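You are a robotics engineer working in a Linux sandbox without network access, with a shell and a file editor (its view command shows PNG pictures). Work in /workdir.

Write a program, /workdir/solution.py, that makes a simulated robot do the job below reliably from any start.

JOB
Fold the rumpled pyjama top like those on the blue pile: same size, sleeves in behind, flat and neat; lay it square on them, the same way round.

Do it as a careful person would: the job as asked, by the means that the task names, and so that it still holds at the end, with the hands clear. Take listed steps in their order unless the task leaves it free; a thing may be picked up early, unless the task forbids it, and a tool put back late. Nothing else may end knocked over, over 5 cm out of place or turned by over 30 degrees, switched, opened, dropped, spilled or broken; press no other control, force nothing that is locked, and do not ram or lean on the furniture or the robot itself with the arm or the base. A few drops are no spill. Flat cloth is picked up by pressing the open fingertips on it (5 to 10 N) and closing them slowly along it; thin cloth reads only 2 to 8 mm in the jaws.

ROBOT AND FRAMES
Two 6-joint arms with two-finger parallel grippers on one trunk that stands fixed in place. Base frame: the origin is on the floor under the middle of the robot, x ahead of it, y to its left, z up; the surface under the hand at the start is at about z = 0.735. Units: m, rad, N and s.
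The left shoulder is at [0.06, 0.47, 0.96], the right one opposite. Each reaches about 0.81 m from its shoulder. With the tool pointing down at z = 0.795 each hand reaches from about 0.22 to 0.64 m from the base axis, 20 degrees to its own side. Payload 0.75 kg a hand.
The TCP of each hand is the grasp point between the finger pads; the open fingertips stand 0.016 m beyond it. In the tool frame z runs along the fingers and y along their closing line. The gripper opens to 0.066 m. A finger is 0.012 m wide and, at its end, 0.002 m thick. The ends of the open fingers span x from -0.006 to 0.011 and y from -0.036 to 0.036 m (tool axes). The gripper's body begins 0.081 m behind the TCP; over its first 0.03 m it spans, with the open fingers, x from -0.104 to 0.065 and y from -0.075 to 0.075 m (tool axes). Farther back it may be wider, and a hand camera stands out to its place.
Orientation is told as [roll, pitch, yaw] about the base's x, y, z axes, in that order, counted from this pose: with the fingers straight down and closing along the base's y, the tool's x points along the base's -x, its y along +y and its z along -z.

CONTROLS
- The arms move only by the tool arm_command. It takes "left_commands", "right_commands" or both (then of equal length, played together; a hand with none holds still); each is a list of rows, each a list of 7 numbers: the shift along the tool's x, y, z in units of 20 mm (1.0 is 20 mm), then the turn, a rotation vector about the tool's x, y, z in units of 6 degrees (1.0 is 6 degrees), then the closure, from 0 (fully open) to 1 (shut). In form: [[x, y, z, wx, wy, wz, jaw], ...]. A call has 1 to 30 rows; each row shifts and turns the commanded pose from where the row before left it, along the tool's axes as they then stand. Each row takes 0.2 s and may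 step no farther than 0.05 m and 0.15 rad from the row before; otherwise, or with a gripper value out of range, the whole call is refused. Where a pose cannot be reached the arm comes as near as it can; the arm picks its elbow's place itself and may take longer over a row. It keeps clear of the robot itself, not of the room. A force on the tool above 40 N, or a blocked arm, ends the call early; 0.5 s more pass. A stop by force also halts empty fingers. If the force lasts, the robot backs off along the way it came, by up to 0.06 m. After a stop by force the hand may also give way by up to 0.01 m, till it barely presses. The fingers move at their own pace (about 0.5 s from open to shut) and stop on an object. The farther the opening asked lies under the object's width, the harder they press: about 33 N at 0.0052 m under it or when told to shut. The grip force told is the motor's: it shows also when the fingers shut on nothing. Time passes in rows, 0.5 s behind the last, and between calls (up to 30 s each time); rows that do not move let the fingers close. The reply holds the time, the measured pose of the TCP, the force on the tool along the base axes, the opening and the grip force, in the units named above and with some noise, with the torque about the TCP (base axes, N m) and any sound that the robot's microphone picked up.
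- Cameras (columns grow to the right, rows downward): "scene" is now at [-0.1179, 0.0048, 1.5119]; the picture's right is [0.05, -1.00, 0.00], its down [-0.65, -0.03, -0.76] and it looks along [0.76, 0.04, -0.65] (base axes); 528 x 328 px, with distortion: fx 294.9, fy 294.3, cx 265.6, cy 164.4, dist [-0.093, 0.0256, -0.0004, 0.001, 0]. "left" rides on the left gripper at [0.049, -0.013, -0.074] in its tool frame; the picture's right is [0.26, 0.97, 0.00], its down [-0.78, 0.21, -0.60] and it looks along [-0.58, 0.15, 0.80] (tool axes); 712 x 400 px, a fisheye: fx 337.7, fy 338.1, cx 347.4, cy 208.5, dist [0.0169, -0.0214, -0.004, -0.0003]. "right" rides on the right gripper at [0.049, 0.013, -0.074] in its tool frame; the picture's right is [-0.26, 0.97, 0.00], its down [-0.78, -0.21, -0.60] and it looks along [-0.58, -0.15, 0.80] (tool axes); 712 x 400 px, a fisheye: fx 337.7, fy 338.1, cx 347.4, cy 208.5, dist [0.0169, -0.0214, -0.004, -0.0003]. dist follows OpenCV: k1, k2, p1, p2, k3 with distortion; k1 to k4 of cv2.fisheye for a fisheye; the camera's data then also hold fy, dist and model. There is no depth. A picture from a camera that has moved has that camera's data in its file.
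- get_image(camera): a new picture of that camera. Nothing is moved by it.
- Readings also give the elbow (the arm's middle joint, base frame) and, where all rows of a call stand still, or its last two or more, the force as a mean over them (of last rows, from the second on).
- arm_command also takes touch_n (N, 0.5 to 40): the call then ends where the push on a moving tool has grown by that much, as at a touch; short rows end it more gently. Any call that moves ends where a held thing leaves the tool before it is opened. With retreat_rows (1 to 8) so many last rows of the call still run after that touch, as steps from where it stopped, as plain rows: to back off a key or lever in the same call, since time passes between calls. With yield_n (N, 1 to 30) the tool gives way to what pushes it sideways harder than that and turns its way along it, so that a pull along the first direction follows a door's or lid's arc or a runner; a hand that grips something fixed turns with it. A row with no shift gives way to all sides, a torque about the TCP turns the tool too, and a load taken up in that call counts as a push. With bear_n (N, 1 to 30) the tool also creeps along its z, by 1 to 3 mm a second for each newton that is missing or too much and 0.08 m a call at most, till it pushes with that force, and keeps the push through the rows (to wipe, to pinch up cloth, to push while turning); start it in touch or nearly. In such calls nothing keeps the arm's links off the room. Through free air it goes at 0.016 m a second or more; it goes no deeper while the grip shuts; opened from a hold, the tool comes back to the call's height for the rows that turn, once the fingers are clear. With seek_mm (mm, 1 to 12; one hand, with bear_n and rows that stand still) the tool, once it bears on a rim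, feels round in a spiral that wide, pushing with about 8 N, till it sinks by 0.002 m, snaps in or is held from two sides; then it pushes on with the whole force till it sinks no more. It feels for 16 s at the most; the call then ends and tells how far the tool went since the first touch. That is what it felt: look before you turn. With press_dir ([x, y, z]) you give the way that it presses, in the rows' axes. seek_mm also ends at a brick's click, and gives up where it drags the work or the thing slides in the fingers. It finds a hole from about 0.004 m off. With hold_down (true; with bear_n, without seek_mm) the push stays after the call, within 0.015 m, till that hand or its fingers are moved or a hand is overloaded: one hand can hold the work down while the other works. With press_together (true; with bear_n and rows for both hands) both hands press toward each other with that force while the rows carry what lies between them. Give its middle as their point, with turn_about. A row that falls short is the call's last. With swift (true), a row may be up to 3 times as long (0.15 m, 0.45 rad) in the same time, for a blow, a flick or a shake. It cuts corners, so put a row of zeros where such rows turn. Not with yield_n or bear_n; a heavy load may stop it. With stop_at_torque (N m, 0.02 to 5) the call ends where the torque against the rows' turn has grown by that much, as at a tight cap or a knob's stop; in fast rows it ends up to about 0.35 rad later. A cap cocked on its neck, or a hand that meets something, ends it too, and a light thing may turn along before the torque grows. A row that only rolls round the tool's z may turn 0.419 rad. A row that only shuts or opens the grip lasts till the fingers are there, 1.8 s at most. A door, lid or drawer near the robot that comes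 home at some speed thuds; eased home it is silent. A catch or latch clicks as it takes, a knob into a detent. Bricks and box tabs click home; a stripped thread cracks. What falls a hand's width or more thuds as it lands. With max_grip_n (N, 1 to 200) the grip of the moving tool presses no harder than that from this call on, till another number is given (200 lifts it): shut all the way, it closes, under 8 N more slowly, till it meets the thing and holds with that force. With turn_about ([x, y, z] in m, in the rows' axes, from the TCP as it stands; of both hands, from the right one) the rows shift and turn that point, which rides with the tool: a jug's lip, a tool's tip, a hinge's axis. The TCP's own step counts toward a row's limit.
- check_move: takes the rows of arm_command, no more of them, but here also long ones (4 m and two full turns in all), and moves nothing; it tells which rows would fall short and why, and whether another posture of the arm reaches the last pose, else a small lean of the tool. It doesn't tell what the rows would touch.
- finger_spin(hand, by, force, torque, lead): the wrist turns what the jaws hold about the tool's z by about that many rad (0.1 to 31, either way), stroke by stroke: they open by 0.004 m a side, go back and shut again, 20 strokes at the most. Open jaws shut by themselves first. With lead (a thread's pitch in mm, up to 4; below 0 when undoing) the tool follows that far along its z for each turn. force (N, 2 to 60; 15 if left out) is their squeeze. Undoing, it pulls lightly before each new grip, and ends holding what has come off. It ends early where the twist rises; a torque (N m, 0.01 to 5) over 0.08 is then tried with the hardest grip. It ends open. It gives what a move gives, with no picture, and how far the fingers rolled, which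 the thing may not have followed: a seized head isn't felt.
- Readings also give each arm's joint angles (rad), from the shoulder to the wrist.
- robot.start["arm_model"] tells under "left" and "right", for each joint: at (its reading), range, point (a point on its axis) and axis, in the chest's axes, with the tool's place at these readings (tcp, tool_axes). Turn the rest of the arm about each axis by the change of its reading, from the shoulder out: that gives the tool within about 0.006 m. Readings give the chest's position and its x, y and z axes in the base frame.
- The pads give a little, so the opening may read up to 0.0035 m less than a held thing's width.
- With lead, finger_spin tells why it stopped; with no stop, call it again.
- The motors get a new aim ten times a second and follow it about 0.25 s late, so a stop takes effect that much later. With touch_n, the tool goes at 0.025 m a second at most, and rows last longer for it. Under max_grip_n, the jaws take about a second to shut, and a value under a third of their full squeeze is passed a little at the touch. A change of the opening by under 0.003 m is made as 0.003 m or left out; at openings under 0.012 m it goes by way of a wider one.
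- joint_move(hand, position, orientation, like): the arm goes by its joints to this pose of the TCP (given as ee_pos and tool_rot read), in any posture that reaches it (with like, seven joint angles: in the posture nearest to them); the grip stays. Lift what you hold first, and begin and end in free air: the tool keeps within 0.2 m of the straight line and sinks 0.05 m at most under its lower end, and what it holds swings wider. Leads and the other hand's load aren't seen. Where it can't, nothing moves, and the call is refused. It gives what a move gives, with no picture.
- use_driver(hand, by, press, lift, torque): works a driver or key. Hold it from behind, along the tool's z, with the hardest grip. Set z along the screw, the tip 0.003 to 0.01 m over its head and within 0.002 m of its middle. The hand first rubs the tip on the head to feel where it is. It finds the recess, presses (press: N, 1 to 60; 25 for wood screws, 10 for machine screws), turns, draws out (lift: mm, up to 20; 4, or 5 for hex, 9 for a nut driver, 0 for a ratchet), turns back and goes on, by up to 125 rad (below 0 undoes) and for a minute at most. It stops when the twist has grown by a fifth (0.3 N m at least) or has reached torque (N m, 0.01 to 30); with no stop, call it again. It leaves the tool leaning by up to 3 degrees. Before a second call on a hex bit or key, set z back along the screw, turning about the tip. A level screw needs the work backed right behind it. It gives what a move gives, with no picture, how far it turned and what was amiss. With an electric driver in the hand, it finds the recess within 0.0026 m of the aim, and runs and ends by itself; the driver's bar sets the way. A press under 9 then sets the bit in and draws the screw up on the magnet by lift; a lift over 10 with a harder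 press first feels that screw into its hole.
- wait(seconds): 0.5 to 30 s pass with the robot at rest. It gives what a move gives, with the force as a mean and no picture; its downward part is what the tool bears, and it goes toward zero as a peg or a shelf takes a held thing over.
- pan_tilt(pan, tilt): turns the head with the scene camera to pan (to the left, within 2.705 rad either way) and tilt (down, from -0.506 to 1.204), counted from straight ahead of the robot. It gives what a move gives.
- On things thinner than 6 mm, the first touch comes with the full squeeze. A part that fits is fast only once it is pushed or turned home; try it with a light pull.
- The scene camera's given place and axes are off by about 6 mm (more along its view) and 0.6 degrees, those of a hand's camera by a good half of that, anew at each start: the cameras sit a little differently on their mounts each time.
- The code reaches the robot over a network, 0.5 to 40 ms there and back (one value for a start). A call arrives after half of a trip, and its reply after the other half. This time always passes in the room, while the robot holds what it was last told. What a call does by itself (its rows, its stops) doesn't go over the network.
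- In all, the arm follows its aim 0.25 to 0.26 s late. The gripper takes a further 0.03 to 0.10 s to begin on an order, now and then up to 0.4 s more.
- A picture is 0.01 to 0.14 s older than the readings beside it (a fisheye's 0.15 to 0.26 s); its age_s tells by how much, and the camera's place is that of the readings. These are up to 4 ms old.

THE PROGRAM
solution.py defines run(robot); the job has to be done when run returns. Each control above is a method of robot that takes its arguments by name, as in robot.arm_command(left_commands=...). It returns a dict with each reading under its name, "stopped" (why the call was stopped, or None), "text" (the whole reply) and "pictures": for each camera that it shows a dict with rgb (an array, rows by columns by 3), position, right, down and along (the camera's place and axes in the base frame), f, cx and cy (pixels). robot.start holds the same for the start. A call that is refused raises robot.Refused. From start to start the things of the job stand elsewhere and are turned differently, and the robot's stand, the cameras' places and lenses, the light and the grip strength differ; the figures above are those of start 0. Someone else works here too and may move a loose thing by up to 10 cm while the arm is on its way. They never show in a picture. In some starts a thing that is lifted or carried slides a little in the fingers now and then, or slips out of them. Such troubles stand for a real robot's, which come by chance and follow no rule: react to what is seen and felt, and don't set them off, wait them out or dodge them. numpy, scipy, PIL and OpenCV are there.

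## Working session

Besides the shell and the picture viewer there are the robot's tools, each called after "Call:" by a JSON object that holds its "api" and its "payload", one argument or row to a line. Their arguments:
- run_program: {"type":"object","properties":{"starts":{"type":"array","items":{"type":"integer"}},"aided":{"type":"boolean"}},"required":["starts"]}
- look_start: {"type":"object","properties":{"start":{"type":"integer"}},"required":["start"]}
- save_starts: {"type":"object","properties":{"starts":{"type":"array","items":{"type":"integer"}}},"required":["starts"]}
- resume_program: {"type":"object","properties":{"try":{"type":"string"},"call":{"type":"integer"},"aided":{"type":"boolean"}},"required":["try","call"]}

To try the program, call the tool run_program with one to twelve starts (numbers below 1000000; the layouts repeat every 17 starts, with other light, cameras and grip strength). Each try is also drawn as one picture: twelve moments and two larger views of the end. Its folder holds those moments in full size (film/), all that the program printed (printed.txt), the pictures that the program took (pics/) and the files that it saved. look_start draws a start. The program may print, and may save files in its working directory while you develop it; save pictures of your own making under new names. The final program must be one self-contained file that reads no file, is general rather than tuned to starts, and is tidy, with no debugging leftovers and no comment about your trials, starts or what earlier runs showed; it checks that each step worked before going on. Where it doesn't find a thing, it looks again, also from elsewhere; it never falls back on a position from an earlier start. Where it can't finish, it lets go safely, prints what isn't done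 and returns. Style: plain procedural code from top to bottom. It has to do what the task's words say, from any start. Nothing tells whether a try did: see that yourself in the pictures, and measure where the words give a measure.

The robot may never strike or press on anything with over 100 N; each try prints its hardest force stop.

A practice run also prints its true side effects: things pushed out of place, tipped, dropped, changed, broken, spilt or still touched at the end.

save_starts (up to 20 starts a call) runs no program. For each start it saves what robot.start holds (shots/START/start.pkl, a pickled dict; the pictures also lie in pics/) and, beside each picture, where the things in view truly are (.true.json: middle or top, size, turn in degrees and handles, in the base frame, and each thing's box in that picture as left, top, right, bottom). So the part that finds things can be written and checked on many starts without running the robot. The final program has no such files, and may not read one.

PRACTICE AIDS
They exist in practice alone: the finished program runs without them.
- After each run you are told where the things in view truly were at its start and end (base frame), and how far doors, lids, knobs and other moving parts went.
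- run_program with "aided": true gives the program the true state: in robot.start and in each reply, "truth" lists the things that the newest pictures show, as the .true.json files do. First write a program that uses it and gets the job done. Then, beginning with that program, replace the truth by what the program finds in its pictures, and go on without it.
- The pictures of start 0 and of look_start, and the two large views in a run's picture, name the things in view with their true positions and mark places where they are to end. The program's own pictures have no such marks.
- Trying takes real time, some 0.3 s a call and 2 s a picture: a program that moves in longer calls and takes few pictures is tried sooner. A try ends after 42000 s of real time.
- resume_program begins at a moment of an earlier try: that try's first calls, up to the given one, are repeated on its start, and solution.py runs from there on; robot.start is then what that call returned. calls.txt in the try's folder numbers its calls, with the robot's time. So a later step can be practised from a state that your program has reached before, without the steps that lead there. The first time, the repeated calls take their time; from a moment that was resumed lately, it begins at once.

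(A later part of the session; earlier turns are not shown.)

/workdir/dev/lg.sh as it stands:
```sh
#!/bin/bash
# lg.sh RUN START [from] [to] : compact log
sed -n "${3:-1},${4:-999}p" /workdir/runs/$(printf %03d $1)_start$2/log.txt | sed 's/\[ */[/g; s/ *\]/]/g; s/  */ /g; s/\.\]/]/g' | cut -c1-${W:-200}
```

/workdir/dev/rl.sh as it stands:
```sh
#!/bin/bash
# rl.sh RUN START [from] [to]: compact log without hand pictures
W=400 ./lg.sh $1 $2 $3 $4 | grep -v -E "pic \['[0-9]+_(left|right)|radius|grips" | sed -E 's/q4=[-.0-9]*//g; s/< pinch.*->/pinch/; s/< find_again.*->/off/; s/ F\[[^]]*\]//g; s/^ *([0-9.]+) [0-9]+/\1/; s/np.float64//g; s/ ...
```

```bash
cd /workdir/dev; ./rl.sh 26 10 | sed -E 's/ pile .*//' | sed -n '8,52p' | grep -v -E "off|pinch"; ls ../runs/026_start10/pics/*.png | xargs -n1 basename | tr '\n' ' '
```

```text
134.2 #7 2 l[0.46 0.165 0.769] e[10 2 11] w51.2  r[0.303 0.143 0.766] e[10 -5 3] w51.4 
136.9 #8 11 l[0.456 0.163 0.754] e[6 -0 -4] w7.6  r[0.309 0.148 0.751] e[16 -0 -11] w5.9 
140.3 #9 14 l[0.456 0.037 0.886] e[1 7 -5] w3.0  r[0.324 0.021 0.876] e[5 3 -14] w3.4 
140.3 #10 pic [110_scene] [[0.349, 0.043, 0.849], [0.408, 0.017, 0.882], [0.347, -0.027, 0.755], [0.425, -0.052, 0.741]] [0.369, -0.138, 0.737] 0.3
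140.3 drawn [-0.004 0.114] {left: array([0.45 , -0.096]), right: array([0.312, -0.103])}
142.8 #11 9 l[0.45 -0.088 0.765] e[3 9 -9] w3.0  r[0.324 -0.112 0.783] e[13 3 9] w3.3 
143.5 #12 1 l[0.448 -0.097 0.772] e[4 9 -10] w3.0  r[0.313 -0.116 0.774] e[15 2 8] w3.3 
143.5 #13 pic [113_scene] [[0.334, -0.115, 0.747], [0.402, -0.118, 0.768], [0.346, -0.04, 0.755], [0.425, -0.069, 0.74]] [0.361, -0.148, 0.737] 0.28
149.9 #16 1 l[0.448 -0.097 0.772] e[4 9 -9] w13.9  r[0.312 -0.116 0.772] e[14 2 7] w14.3 
151.1 #17 3 l[0.446 -0.136 0.772] e[3 10 -10] w14.0  r[0.288 -0.153 0.759] e[9 0 -6] w14.4 
151.1 #18 pic [118_scene] [[0.312, -0.143, 0.75], [0.396, -0.147, 0.746], [0.332, -0.057, 0.756], [0.412, -0.081, 0.74]] [0.352, -0.164, 0.737] 0.28 pile
152.2 #21 3 l[0.444 -0.136 0.838] e[-0 10 -44] w14.0  r[0.286 -0.156 0.854] e[7 -3 -12] w14.3 
155.8 #23 pic [123_scene] [[0.31, -0.153, 0.747], [0.396, -0.147, 0.746], [0.332, -0.056, 0.756], [0.412, -0.081, 0.74]] [0.352, -0.164, 0.737] 0.28
155.8
155.8 < find_packet (<(380, 581)>, -1.590) -> {centre:[0.368 -0.06], angle:-1.590, size:[0.207 0.203], fill:0.975}
160.2 #24 17 r[0.379 -0.054 0.78] e[12 4 7] w66.0 
165.7 #25 25 r[0.434 -0.13 0.758] e[12 15 -15] w65.7 
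165.7 #26 pic [127_scene] [[0.328, -0.056, 0.747], [0.335, -0.139, 0.746], [0.427, -0.077, 0.742], [0.399, -0.155, 0.739]] [0.317, -0.097, 0.737] 0.28
166.9 #28 3 r[0.429 -0.143 0.827] e[-6 -13 -32] w66.0 
169.4 #29 10 r[0.237 -0.499 1.027] e[-3 1 -3] w66.0 
171.7 #30 9 l[0.471 0.333 0.811] e[1 1 6] w63.9 
176.3 #31 20 l[0.384 0.094 0.786] e[8 7 -19] w65.3 
176.3 #32 pic [134_scene] [[0.328, -0.059, 0.747], [0.331, -0.144, 0.746], [0.425, -0.085, 0.753], [0.395, -0.163, 0.74]] [0.316, -0.1, 0.737] 0.28
177.4 #34 3 l[0.376 0.094 0.853] e[-8 0 -33] w66.0 
180.2 #36 pic [138_scene] [[0.328, -0.059, 0.747], [0.331, -0.144, 0.746], [0.425, -0.085, 0.753], [0.395, -0.163, 0.74]] [0.316, -0.1, 0.737] 0.28 pile
180.2
180.2 < find_packet (<(380, 581)>, 3.142) -> {centre:[0.426 -0.111], angle:3.072, size:[0.222 0.192], fill:0.979}
184.6 #37 17 l[0.331 -0.03 0.786] e[-7 -2 -10] w56.0  r[0.333 -0.189 0.794] e[2 -8 -2] w56.0 
185.7 #40 2 l[0.332 -0.018 0.766] e[-10 -2 -16] w56.0  r[0.333 -0.189 0.772] e[1 -9 -3] w56.0 
189.2 #41 12 l[0.336 -0.022 0.757] e[-7 -6 -26] w3.1  r[0.335 -0.188 0.757] e[3 -8 -18] w8.5 
189.2 #42 pic [144_scene] [[0.319, -0.052, 0.747], [0.32, -0.146, 0.756], [0.408, -0.085, 0.754], [0.376, -0.163, 0.74]] [0.305, -0.102, 0.737] 0.26
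191.6 #45 9 l[0.403 -0.029 0.99] e[-9 -7 -33] w2.9  r[0.412 -0.2 1.016] e[-3 -7 -9] w7.1 
194.3 #46 11 l[0.279 0.191 1.021] e[-2 -8 -6] w2.9  r[0.288 0.017 1.021] e[6 -3 -5] w7.1 
194.3 #47 pic [149_scene] [[0.26, 0.164, 1.004], [0.277, 0.062, 1.024], [0.276, 0.109, 0.912], [0.298, 0.043, 0.948]] [0.273, 0.017, 0.955] 0.13
197.8 #50 14 l[0.433 0.194 0.812] e[-12 -4 -1] w2.9  r[0.443 0.007 0.808] e[-2 -12 -4] w7.3 
198.6 #51 1 l[0.447 0.199 0.812] e[-10 -4 -2] w2.9  r[0.449 0.017 0.809] e[2 -14 -8] w7.2 
198.6 #52 pic [154_scene] [[0.434, 0.172, 0.8], [0.436, 0.062, 0.814], [0.367, 0.112, 0.798], [0.4, 0.045, 0.797]] [0.408, 0.02, 0.815] 0.24
204.2 #55 1 l[0.448 0.199 0.811] e[-9 -4 -2] w13.9  r[0.449 0.018 0.808] e[2 -13 -8] w14.2 
205.3 #56 3 l[0.487 0.198 0.811] e[-10 -5 -2] w13.9  r[0.487 0.017 0.808] e[0 -14 -8] w14.3 
205.3 #57 pic [159_scene] [[0.477, 0.168, 0.8], [0.475, 0.067, 0.81], [0.394, 0.117, 0.79], [0.429, 0.05, 0.791]] [0.434, 0.024, 0.811] 0.26
102_scene.png 104_left.png 105_right.png 110_scene.png 113_scene.png 114_left.png 115_right.png 118_scene.png 119_left.png 120_right.png 123_scene.png 127_scene.png 128_right.png 134_scene.png 135_left.png 138_scene.png 140_left.png 141_right.png 144_scene.png 145_left.png 146_right.png 149_scene.png 150_left.png 151_right.png 154_scene.png 155_left.png 156_right.png 159_scene.png 160_left.png 161_right.png 164_scene.png 167_scene.png 168_left.png 171_scene.png 
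```

```bash
cd /workdir/dev; ls; wc -l *.py; cat build.sh
```

```text
all.py
base0.py
base1.py
build.sh
fake.py
grid.py
hooks.py
lg.sh
look.py
mont.py
old
p1_core.py
p2_table.py
p2_zfit.py
p3_air.py
p4_pinch.py
p5_fold.py
p6_pile.py
p8_begin.py
rl.sh
sim1.py
sim2.py
sim3.py
sm.sh
tst.py
two.py
x4.py
x5.py
x6.py
x7.py
x8.py
x9.py
xc.py
xr.py
xt.py
zoom.py
   15 all.py
   32 base0.py
  163 base1.py
   47 fake.py
   17 grid.py
   56 hooks.py
   16 look.py
   24 mont.py
  304 p1_core.py
  101 p2_table.py
  124 p2_zfit.py
  168 p3_air.py
  104 p4_pinch.py
  136 p5_fold.py
   80 p6_pile.py
   10 p8_begin.py
   33 sim1.py
   30 sim2.py
   34 sim3.py
   68 tst.py
   15 two.py
   38 x4.py
    7 x5.py
   29 x6.py
   43 x7.py
   17 x8.py
   20 x9.py
    8 xc.py
   29 xr.py
   17 xt.py
   15 zoom.py
 1800 total
#!/bin/bash
cd /workdir/dev; cat p[0-8]_*.py "$@" hooks.py > ../solution.py; python3 -m py_compile ../solution.py
```

```bash
cd /workdir/dev; cat p1_core.py p2_table.py p2_zfit.py
```

```text
"""Spread a rumpled pyjama top, fold it like those on the pile and lay it on them."""
import cv2
import numpy as np
from scipy import ndimage, optimize
from scipy.spatial.transform import Rotation

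HANDS = ("left", "right")
SIDE = {"left": 1.0, "right": -1.0}
OTHER = {"left": "right", "right": "left"}
SHOULDER = {"left": np.array([0.06, 0.47, 0.96]), "right": np.array([0.06, -0.47, 0.96])}
TOOL_DOWN = np.diag([-1.0, 1.0, -1.0])
UP = np.array([0.0, 0.0, 1.0])
TOOL_LENGTH = 0.2       # wrist to TCP
ARM_LENGTH = 0.606      # shoulder to wrist
WRIST_REACH = 0.588     # the same with the elbow still a little bent
TCP_REACH = 0.765
FULL_OPENING = 0.066
TABLE_Z = 0.735

CELL = 0.002            # the map of the table: rows run along x, columns along y
MAP_X = np.arange(0.16, 0.92, CELL)
MAP_Y = np.arange(-0.50, 0.66, CELL)
MAP_XY = np.stack(np.meshgrid(MAP_X, MAP_Y, indexing="ij"), axis=-1)

state = {}


# ---------------------------------------------------------------- geometry

def unit(v):
    return np.asarray(v, float) / (np.linalg.norm(v) + 1e-12)


def heading(v):
    return np.arctan2(v[1], v[0])


def direction(angle):
    return np.array([np.cos(angle), np.sin(angle)])


def wrap(angle):
    return (angle + np.pi) % (2 * np.pi) - np.pi


def at(xy, z):
    return np.array([xy[0], xy[1], z])


def arm_heading(hand, point):
    return heading(np.asarray(point)[:2] - SHOULDER[hand][:2])


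def tool_axes(hand, point, angles):
    """The tool's axes from its outward tilt, sideways lean and twist, all counted from the arm's own plane."""
    tilt, lean, twist = angles
    turn = Rotation.from_euler("z", arm_heading(hand, point)) * Rotation.from_euler("YXZ", [-tilt, lean, twist])
    return turn.as_matrix() @ TOOL_DOWN


def tool_angles(hand, point, axes):
    turn = Rotation.from_euler("z", -arm_heading(hand, point)) * Rotation.from_matrix(axes @ TOOL_DOWN)
    return turn.as_euler("YXZ") * [-1, 1, 1]


def posture(hand, point, tilt, lean):
    """Distance from the shoulder to the wrist, and how far the wrist bends down from the forearm."""
    offset = point - SHOULDER[hand]
    out = np.hypot(np.hypot(offset[0], offset[1]) - TOOL_LENGTH * np.sin(tilt) * np.cos(lean), TOOL_LENGTH * np.sin(lean))
    rise = offset[2] + TOOL_LENGTH * np.cos(tilt) * np.cos(lean)
    stretch = np.hypot(out, rise)
    forearm = np.arctan2(rise, out) - np.arccos(np.minimum(stretch / ARM_LENGTH, 1.0))
    return stretch, forearm + np.pi / 2 - tilt


def within_reach(hand, point, angles):
    """The nearest pose in which neither the elbow nor the wrist comes close to straight."""
    offset = point - SHOULDER[hand]
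    point = SHOULDER[hand] + offset * min(1.0, TCP_REACH / np.linalg.norm(offset))
    tilts = np.arange(-0.9, 2.3, 0.002)
    for lean in np.linspace(angles[1], 0.0, 41):
        stretch, bend = posture(hand, point, tilts, lean)
        fine = tilts[(stretch <= WRIST_REACH) & (np.hypot(bend, lean) >= 0.25) & (bend >= 0) & (bend <= 2.1)]
        if len(fine):
            break
    return point, np.array([np.clip(angles[0], fine[0], fine[-1]), lean, angles[2]])


def tilted(tilt):
    return np.array([tilt, 0.0, 0.0])


def leaning(hand, point, yaw, lean):
    """The angles of a tool that is turned by yaw and whose fingers then lean along a level vector, by its length."""
    turn = Rotation.from_rotvec([lean[1], -lean[0], 0.0]) * Rotation.from_euler("z", yaw)
    return tool_angles(hand, point, turn.as_matrix() @ TOOL_DOWN)


# ---------------------------------------------------------------- motion

def measured(hand):
    reading = state["reading"]
    turn = Rotation.from_euler("xyz", reading[hand + "_tool_rot"]).as_matrix()
    return np.array(reading[hand + "_ee_pos"]), turn @ TOOL_DOWN


def aim_as_measured(hand):
    point, axes = measured(hand)
    state["aim"][hand] = (point, tool_angles(hand, point, axes))


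def place(hand):
    return state["aim"][hand][0]


def angles_of(hand):
    return state["aim"][hand][1]


def holding(hand):
    return state["jaw"][hand] == 1.0 and state["reading"][hand + "_width"] > 0.0006


def closure(opening):
    return 1.0 - opening / FULL_OPENING


def play(paths, **options):
    """Run one row for each (point, angles, closure) of the hands' paths; True if all were run."""
    count = len(next(iter(paths.values())))
    for first in range(0, count, 30):
        commands = {}
        for hand, path in paths.items():
            point, axes = place(hand), tool_axes(hand, *state["aim"][hand])
            rows = []
            for next_point, angles, jaw in path[first:first + 30]:
                next_axes = tool_axes(hand, next_point, angles)
                shift = axes.T @ (next_point - point) / 0.02
                turn = Rotation.from_matrix(axes.T @ next_axes).as_rotvec() / np.radians(6)
                rows.append([float(v) for v in (*shift, *turn, jaw)])
                point, axes = next_point, next_axes
            commands[hand + "_commands"] = rows
            state["aim"][hand], state["jaw"][hand] = (point, angles), jaw
        reply = state["reading"] = state["robot"].arm_command(**commands, **options)
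        if reply["stopped"] or "out of reach" in reply["text"]:
            for hand in paths:
                aim_as_measured(hand)
            return False
    return True


def follow(*legs, step=0.048, rest=0, **options):
    """Move through waypoints; each leg maps a hand to (point, angles) or (point, angles, closure)."""
    hands = [hand for hand in HANDS if any(hand in leg for leg in legs)]
    last = {hand: np.hstack([*state["aim"][hand], state["jaw"][hand]]) for hand in hands}
    paths = {hand: [] for hand in hands}
    for leg in legs:
        fine, effort = {}, np.zeros(60)
        for hand in hands:
            goal = last[hand].copy()
            if hand in leg:
                goal[:4 + len(leg[hand])] = np.hstack(leg[hand])
            fine[hand] = np.linspace(last[hand], goal, 61)
            for row in fine[hand][1:]:
                row[:3], row[3:6] = within_reach(hand, row[:3], row[3:6])
            turns = Rotation.from_matrix([tool_axes(hand, row[:3], row[3:6]) for row in fine[hand]])
            effort = np.max([effort, np.linalg.norm(np.diff(fine[hand][:, :3], axis=0), axis=1) / step,
                             (turns[:-1].inv() * turns[1:]).magnitude() / 0.135], axis=0)
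            last[hand] = fine[hand][-1]
        effort = np.append(0.0, np.cumsum(effort + 1e-6))
        for mark in np.linspace(0, effort[-1], int(np.ceil(effort[-1])) + 1)[1:]:
            for hand in hands:
                row = np.array([np.interp(mark, effort, column) for column in fine[hand].T])
                paths[hand].append((row[:3], row[3:6], float(np.clip(row[6], 0, 1))))
    return play({hand: path + path[-1:] * rest for hand, path in paths.items()}, **options)


def settle(targets, tolerance=0.005):
    """Make up for the joints' friction: move on by what each hand is still short of its target."""
    short = {hand: point - measured(hand)[0] for hand, point in targets.items()}
    if max(np.linalg.norm(way) for way in short.values()) > tolerance:
        follow({hand: (place(hand) + way, angles_of(hand)) for hand, way in short.items()})


def set_jaws(hands, *closures, **options):
    """One row for each closure, with the hands standing still."""
    return play({hand: [(*state["aim"][hand], jaw) for jaw in closures] for hand in hands}, **options)


def parked(hand):
    return np.array([0.24, SIDE[hand] * 0.50, 1.03]), tilted(0.3), 0.0


def turn_head(pan, tilt):
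    if state.get("head") != (pan, tilt):
        state["reading"] = state["robot"].pan_tilt(pan=pan, tilt=tilt)
        state["head"] = (pan, tilt)


# ---------------------------------------------------------------- pictures

def picture(camera):
    pic = dict(state["robot"].get_image(camera=camera)["pictures"][camera])
    pic["camera"] = camera
    if camera == "scene":
        pic["given"] = dict(pic)
        pic = remounted(pic, state["mount"])
    return pic


def remounted(pic, error):
    """The picture with its camera turned and shifted on its mount."""
    axes = camera_axes(pic["given"])
    right, down, along = Rotation.from_rotvec(error[:3]).as_matrix() @ axes
    return dict(pic, right=right, down=down, along=along, position=pic["given"]["position"] + error[3:] @ axes)


def add_sighting(pic, seen, found):
    """Correct the scene camera's mount with a point that it saw at one place and a hand found at another."""
    state["sightings"].append((pic, project(pic, seen), found))

    def misfit(error):
        pixels = [(project(remounted(view, error), point) - pixel) / 1.5 for view, pixel, point in state["sightings"]]
        return np.hstack([*pixels, error[:3] / 0.012, error[3:] / 0.007])
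    state["mount"] = optimize.least_squares(misfit, state["mount"], loss="soft_l1", x_scale=0.01).x


def camera_axes(pic):
    return np.stack([pic["right"], pic["down"], pic["along"]])


def project(pic, points):
    """Pixels (column, row) of points in the base frame."""
    local = (np.asarray(points, float) - pic["position"]) @ camera_axes(pic).T
    x, y, z = local[..., 0], local[..., 1], local[..., 2]
    k = pic["dist"]
    if pic["model"] == "fisheye":
        radius = np.hypot(x, y) + 1e-9
        angle = np.minimum(np.arctan2(radius, z), 1.4)
        scale = angle * (1 + k[0] * angle ** 2 + k[1] * angle ** 4 + k[2] * angle ** 6 + k[3] * angle ** 8) / radius
        u, v = x * scale, y * scale
    else:
        x, y = x / np.maximum(z, 1e-3), y / np.maximum(z, 1e-3)
        r2 = np.minimum(x * x + y * y, 2.0)
        scale = 1 + k[0] * r2 + k[1] * r2 ** 2 + k[4] * r2 ** 3
        u = x * scale + 2 * k[2] * x * y + k[3] * (r2 + 2 * x * x)
        v = y * scale + k[2] * (r2 + 2 * y * y) + 2 * k[3] * x * y
    return np.stack([pic["f"] * u + pic["cx"], pic["fy"] * v + pic["cy"]], axis=-1)


def rays(pic, pixels):
    """Unit directions in the base frame through pixels (column, row)."""
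    lens = np.array([[pic["f"], 0, pic["cx"]], [0, pic["fy"], pic["cy"]], [0, 0, 1.0]])
    undistort = cv2.fisheye.undistortPoints if pic["model"] == "fisheye" else cv2.undistortPoints
    flat = undistort(np.asarray(pixels, float).reshape(-1, 1, 2), lens, np.asarray(pic["dist"], float))[:, 0]
    result = np.column_stack([flat, np.ones(len(flat))]) @ camera_axes(pic)
    return result / np.linalg.norm(result, axis=1, keepdims=True)


def sample(pic, image, points, outside=0.0):
    """The image's values at the pixels of an array of points."""
    pixels = project(pic, points).astype(np.float32)
    shape = pixels.shape[:-1]
    pixels = pixels.reshape(shape[0], -1, 2)
    values = cv2.remap(image.astype(np.float32), pixels[..., 0], pixels[..., 1], cv2.INTER_LINEAR,
                       borderValue=outside)
    return values.reshape(shape + image.shape[2:])


def map_points(z):
    return np.dstack([MAP_XY, np.full(MAP_XY.shape[:2], z)])


def hues(pic):
    """Blue against red and against green, as logarithms, and the brightness."""
    rgb = cv2.GaussianBlur(pic["rgb"].astype(np.float32), (0, 0), 0.7 if pic["camera"] == "scene" else 1.3) + 4
    return np.log(rgb[..., 2] / rgb[..., 0]), np.log(rgb[..., 2] / rgb[..., 1]), rgb.mean(axis=2)


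def learn_table_colour(pic):
    """Each camera has its own colour cast; the bare table serves as its grey card."""
    values = sample(pic, np.dstack(hues(pic)), map_points(TABLE_Z)[80:280:3, 130:500:3]).reshape(-1, 3)
    values = values[values[:, 2] > 0.6 * np.percentile(values[:, 2], 90)]
    warm = values[values[:, 0] < np.percentile(values[:, 0], 20) + 0.12]
    state["cast"][pic["camera"]] = np.median(warm[:, :2], axis=0)


def blueness(pic):
    """About 0 on the table, the wall and the mat, 0.5 on the cloth's outline and 1 on the cloth."""
    red, green, _ = hues(pic)
    cast = state["cast"][pic["camera"]]
    return np.minimum((red - cast[0]) / 0.92, (green - cast[1] - 0.05) / 0.43)


def cloth_pixels(pic):
    blue = blueness(pic)
    sure = ndimage.binary_opening(blue > 0.68, np.ones((2, 2)))
    shaded = ndimage.binary_opening(blue > 0.46, np.ones((3, 3)))
    return ndimage.binary_dilation(sure, iterations=25, mask=shaded)


def largest(mask):
    labels, count = ndimage.label(mask)
    return labels == 1 + np.argmax(np.bincount(labels.ravel())[1:]) if count else mask


# ---------------------------------------------------------------- the table and the pile

PILE_SIZE = np.array([0.229, 0.189])    # along and across a folded top
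PILE_TOP = TABLE_Z + 0.042


def table_picture():
    turn_head(0.1, 0.85)
    return picture("scene")


def cloth_map(pic, z):
    """Where the plane at height z looks blue, prints and creases included."""
    points = map_points(z)
    blue = sample(pic, blueness(pic), points)
    sure = ndimage.binary_opening(blue > 0.72, np.ones((3, 3))) & (MAP_XY[..., 0] > state.get("edge", 0.0) - 0.03)
    mask = ndimage.binary_dilation(sure, iterations=6, mask=blue > 0.52)
    holes, count = ndimage.label(ndimage.binary_fill_holes(mask) & ~mask)
    small = np.bincount(holes.ravel()) < 0.007 / CELL ** 2
    return mask | (small[holes] & (holes > 0)), blue


def print_map(mask, blue):
    """The pale print within the cloth."""
    return ndimage.binary_erosion(mask, iterations=5) & (blue < 0.62)


def find_front_edge(pic):
    red, _, light = (sample(pic, layer, map_points(TABLE_Z))[:, 140:330] for layer in hues(pic))
    bare = (np.abs(red - state["cast"]["scene"][0]) < 0.2) & (light > 0.5 * np.median(light))
    return MAP_X[np.argmax(bare.mean(axis=1) > 0.5)]


def box_coordinates(centre, angle, points=MAP_XY):
    offset = points - centre
    return offset @ direction(angle), offset @ direction(angle + np.pi / 2)


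def find_pile(pic, near=None):
    """Middle of the pile's top and the heading of its collar: a blue rectangle with the print on one half."""
    mask, blue = cloth_map(pic, PILE_TOP)
    layers = [layer[::2, ::2].astype(np.float32) for layer in (mask, print_map(mask, blue))]
    grid = np.stack(np.meshgrid(*[np.arange(-45, 46) * 2 * CELL] * 2, indexing="ij"), axis=-1)
    best = (-np.inf,)
    angles, allowed = np.radians(np.arange(0, 360, 5)), 1.0
    if near:
        angles = near["angle"] + np.radians(np.arange(-30, 31, 1.5))
        allowed = np.linalg.norm(MAP_XY[::2, ::2] - near["centre"], axis=-1) < 0.12
    for angle in angles:
        along, across = box_coordinates(0.0, angle, grid)
        outside = np.maximum(np.abs(along) - PILE_SIZE[0] / 2, np.abs(across) - PILE_SIZE[1] / 2)
        rim, band = (outside < 0) & (outside > -0.025), (outside > 0.008) & (outside < 0.03)
        spot = np.abs(along + 0.05) + np.abs(across) < 0.05
        kernels = rim / rim.sum() - band / band.sum(), spot / spot.sum()
        score = allowed * sum(cv2.filter2D(layer, -1, kernel.astype(np.float32), borderType=cv2.BORDER_CONSTANT)
                              for layer, kernel in zip(layers, kernels))
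        row, column = np.unravel_index(score.argmax(), score.shape)
        best = max(best, (score.max(), MAP_X[2 * row], MAP_Y[2 * column], wrap(angle)))
    return {"score": best[0], "centre": np.array(best[1:3]), "angle": best[3]}


def pile_shadow(pic, pile, z, margin):
    """The part of the plane at height z that the pile hides from the camera."""
    hidden = np.zeros(MAP_XY.shape[:2], bool)
    eye = pic["position"]
    for level in np.linspace(TABLE_Z, PILE_TOP, 4):
        seen = eye[:2] + (MAP_XY - eye[:2]) * (eye[2] - level) / (eye[2] - z)
        along, across = box_coordinates(pile["centre"], pile["angle"], seen)
        hidden |= (np.abs(along) < PILE_SIZE[0] / 2 + margin) & (np.abs(across) < PILE_SIZE[1] / 2 + margin)
    return hidden


def find_right_limit(pic):
    """The left end of the small things that stand to the right: they differ sharply from their surroundings."""
    light = np.clip(sample(pic, hues(pic)[2], map_points(TABLE_Z)), 0, 255).astype(np.uint8)
    around = cv2.medianBlur(light, 21).astype(float)
    busy = ndimage.uniform_filter((np.abs(light - around) > 0.2 * around).astype(float), 7) > 0.3
    busy &= ~ndimage.binary_dilation(cloth_map(pic, TABLE_Z)[0], iterations=12)
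    busy &= (np.abs(MAP_XY[..., 0] - state["edge"] - 0.22) < 0.2) & (MAP_XY[..., 1] < 0)
    return max(MAP_XY[busy][:, 1], default=MAP_Y[0])


def survey(z=TABLE_Z + 0.003):
    """With the hands out of the way, look at the table: the picture, the outline of the loose top and its print."""
    follow({hand: parked(hand) for hand in HANDS})
    pic = table_picture()
    first = remounted(state.setdefault("first_picture", pic), state["mount"])
    state["edge"] = find_front_edge(first)
    pile = find_pile(pic, state.get("pile"))
    note('pile', pile)
    if "pile" not in state or pile["score"] > 0.8:
        state["pile"] = pile
    corners = [state["pile"]["centre"][1] + along * np.sin(state["pile"]["angle"]) + across * np.cos(state["pile"]["angle"])
               for along, across in PILE_SIZE / 2 * [[1, 1], [1, -1], [-1, 1], [-1, -1]]]
    state["lane"] = (find_right_limit(first), min(corners))
    mask, blue = cloth_map(pic, z)
    hidden = pile_shadow(pic, state["pile"], z, 0.012)
    mask = largest(ndimage.binary_opening(mask & ~hidden, np.ones((3, 3))))
    return {"pic": pic, "mask": mask, "print": print_map(mask, blue), "hidden": hidden, "z": z}


# ---------------------------------------------------------------- the shape of the top

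LENGTH, BODY, FOLD_LINE = 0.42, 0.15, PILE_SIZE[1] / 2      # BODY and FOLD_LINE are counted from the middle
PRINT_SPOT = (0.0, -0.152)
# One half of the outline, as (to the left, toward the collar) from the nape, with the name of the stretch before it.
OPEN_SHAPE = [((0.0, 0.0), ""), ((0.03, 0.002), "neck"), ((0.05, 0.012), "neck"), ((0.065, 0.0), "neck"),
              ((0.145, -0.036), "shoulder"), ((0.245, -0.098), "sleeve"), ((0.193, -0.178), "sleeve"),
              ((BODY, -0.165), "sleeve"), ((BODY, -LENGTH), "side"), ((0.0, -LENGTH), "hem")]
STRIP_SHAPE = OPEN_SHAPE[:4] + [((FOLD_LINE, -0.014), "shoulder"), ((FOLD_LINE, -LENGTH), "side"), ((0.0, -LENGTH), "hem")]


def on_top(fit, points):
    """Table positions of points given as (to the left, toward the collar) from the nape."""
    axes = np.stack([direction(fit["angle"] + np.pi / 2), direction(fit["angle"])])
    return fit["nape"] + (np.asarray(points) * fit["scale"]) @ axes


def in_top(fit, points):
    along, across = box_coordinates(fit["nape"], fit["angle"], points)
    return np.stack([across, along], axis=-1) / fit["scale"]


def lookup(layer, points):
    cells = (np.asarray(points) - MAP_XY[0, 0]) / CELL
    return ndimage.map_coordinates(np.asarray(layer, float), np.moveaxis(cells, -1, 0), order=1, mode="nearest")


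def depth_in(mask):
    """The distance from the outline: above 0 inside, below 0 outside."""
    return CELL * ndimage.gaussian_filter(ndimage.distance_transform_edt(mask) - ndimage.distance_transform_edt(~mask), 1)


def half_shape(side, folded):
    return STRIP_SHAPE if side in folded else OPEN_SHAPE


def outline_samples(folded):
    """Points along the outline of a top with these sides folded in, their outward normals and their (name, side)."""
    points, normals, names = [], [], []
    for side in (1, -1):
        shape = half_shape(side, folded)
        for (start, _), (end, name) in zip(shape, shape[1:]):
            edge = np.subtract(end, start)
            count = int(np.ceil(np.linalg.norm(edge) / 0.008))
            for share in (np.arange(count) + 0.5) / count:
                points.append((start + share * edge) * [side, 1])
                normals.append(unit([-edge[1], edge[0]]) * [side, 1])
                names.append((name, side))
    return np.array(points), np.array(normals), names


def rough_fits(mask, folded, angles):
    """The best place of the shape for each angle, as (score, angle, nape)."""
    polygon = [(side * a, b + 0.2) for side in (1, -1) for (a, b), _ in half_shape(side, folded)[::side]]
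    image, step = mask[::2, ::2].astype(np.float32), 2 * CELL
    for angle in angles:
        corners = on_top({"nape": 0.0, "angle": angle, "scale": 1.0}, polygon) / step + 75
        inside = cv2.fillPoly(np.zeros((151, 151), np.uint8), [np.round(corners[:, ::-1]).astype(np.int32)], 1)
        depth = ndimage.distance_transform_edt(inside) - ndimage.distance_transform_edt(1 - inside)
        kernel = np.clip(depth / 2, -1, 1) * np.clip(2 - np.abs(depth) / 3, 0, 1) + 0.3 * inside
        score = cv2.filter2D(image, -1, kernel.astype(np.float32), borderType=cv2.BORDER_CONSTANT)
        row, column = np.unravel_index(score.argmax(), score.shape)
        yield score.max(), angle, MAP_XY[2 * row, 2 * column] + 0.2 * direction(angle)


def fit_top(mask, folded=(), near_angle=None):
    """Where the top lies, and for each (name, side) how much of that stretch of its outline shows."""
    angles = np.radians(np.arange(0, 360, 5)) if near_angle is None else near_angle + np.radians(np.arange(-30, 31, 5))
    depth = depth_in(mask)
    points, normals, names = outline_samples(folded)

    def as_fit(values):
        return {"nape": values[:2], "angle": values[2], "scale": 1 + [0.02, 0.06] * np.tanh(values[3:])}

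    def showing(values, tolerance):
        inner, rim, outer = (lookup(depth, on_top(as_fit(values), points + way * normals)) for way in (-0.008, 0, 0.008))
        return (np.abs(rim) < tolerance) & (inner - outer > 0.009)

    fits = []
    for _, angle, nape in sorted(rough_fits(mask, folded, angles), key=lambda fit: -fit[0])[:6]:
        values = np.array([*nape, angle, 0.0, 0.0])
        for tolerance in (0.02, 0.012, 0.008):
            rim = points[showing(values, tolerance)]
            values = optimize.least_squares(
                lambda v: np.hstack([lookup(depth, on_top(as_fit(v), rim)) / 0.004, 2 * v[3:]]),
                values, loss="soft_l1", x_scale=[0.01, 0.01, 0.05, 1, 1], max_nfev=15).x
        shown = showing(values, 0.013)
        parts = {part: np.mean([seen for seen, name in zip(shown, names) if name == part]) for part in set(names)}
        fits.append(dict(as_fit(values), score=showing(values, 0.008).mean(), shows=parts))
    return max(fits, key=lambda fit: fit["score"])


def edge_at(mask, fit, side, along):
    """How far from the middle line the cloth ends on one side, at this place along the top."""
    cloth = in_top(fit, MAP_XY[mask])
    return np.median([np.max(side * cloth[np.abs(cloth[:, 1] - along - way) < 0.003, 0], initial=0.0)
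                      for way in np.linspace(-0.012, 0.012, 5)])


def way_out(mask, inner, angle):
    """How far it is from a spot on the cloth to its outline, along a heading."""
    along, across = box_coordinates(inner, angle, MAP_XY[mask])
    return np.median([np.max(along[np.abs(across - way) < 0.003], initial=-0.1) for way in np.linspace(-0.012, 0.012, 5)])


def tip_of(mask, way, radius=0.035):
    """The cloth's farthest point in a direction, and the middle of the cloth around that point."""
    cloth = MAP_XY[mask]
    tip = cloth[np.argmax(cloth @ way)]
    return tip, cloth[np.linalg.norm(cloth - tip, axis=1) < radius].mean(axis=0)


def best_side(fit):
    """The side of the top whose outline shows best, and how well its worst stretch does."""
    showing = {side: [fit["shows"][part, side] for part in ("shoulder", "sleeve", "side")] for side in (1, -1)}
    side = max(showing, key=lambda side: sum(showing[side]))
    return side, min(showing[side])


def face_up(view, fit):
    near = np.linalg.norm(in_top(fit, MAP_XY[view["print"]]) - PRINT_SPOT, axis=1) < 0.05
    return near.sum() * CELL ** 2 > 0.0004
```

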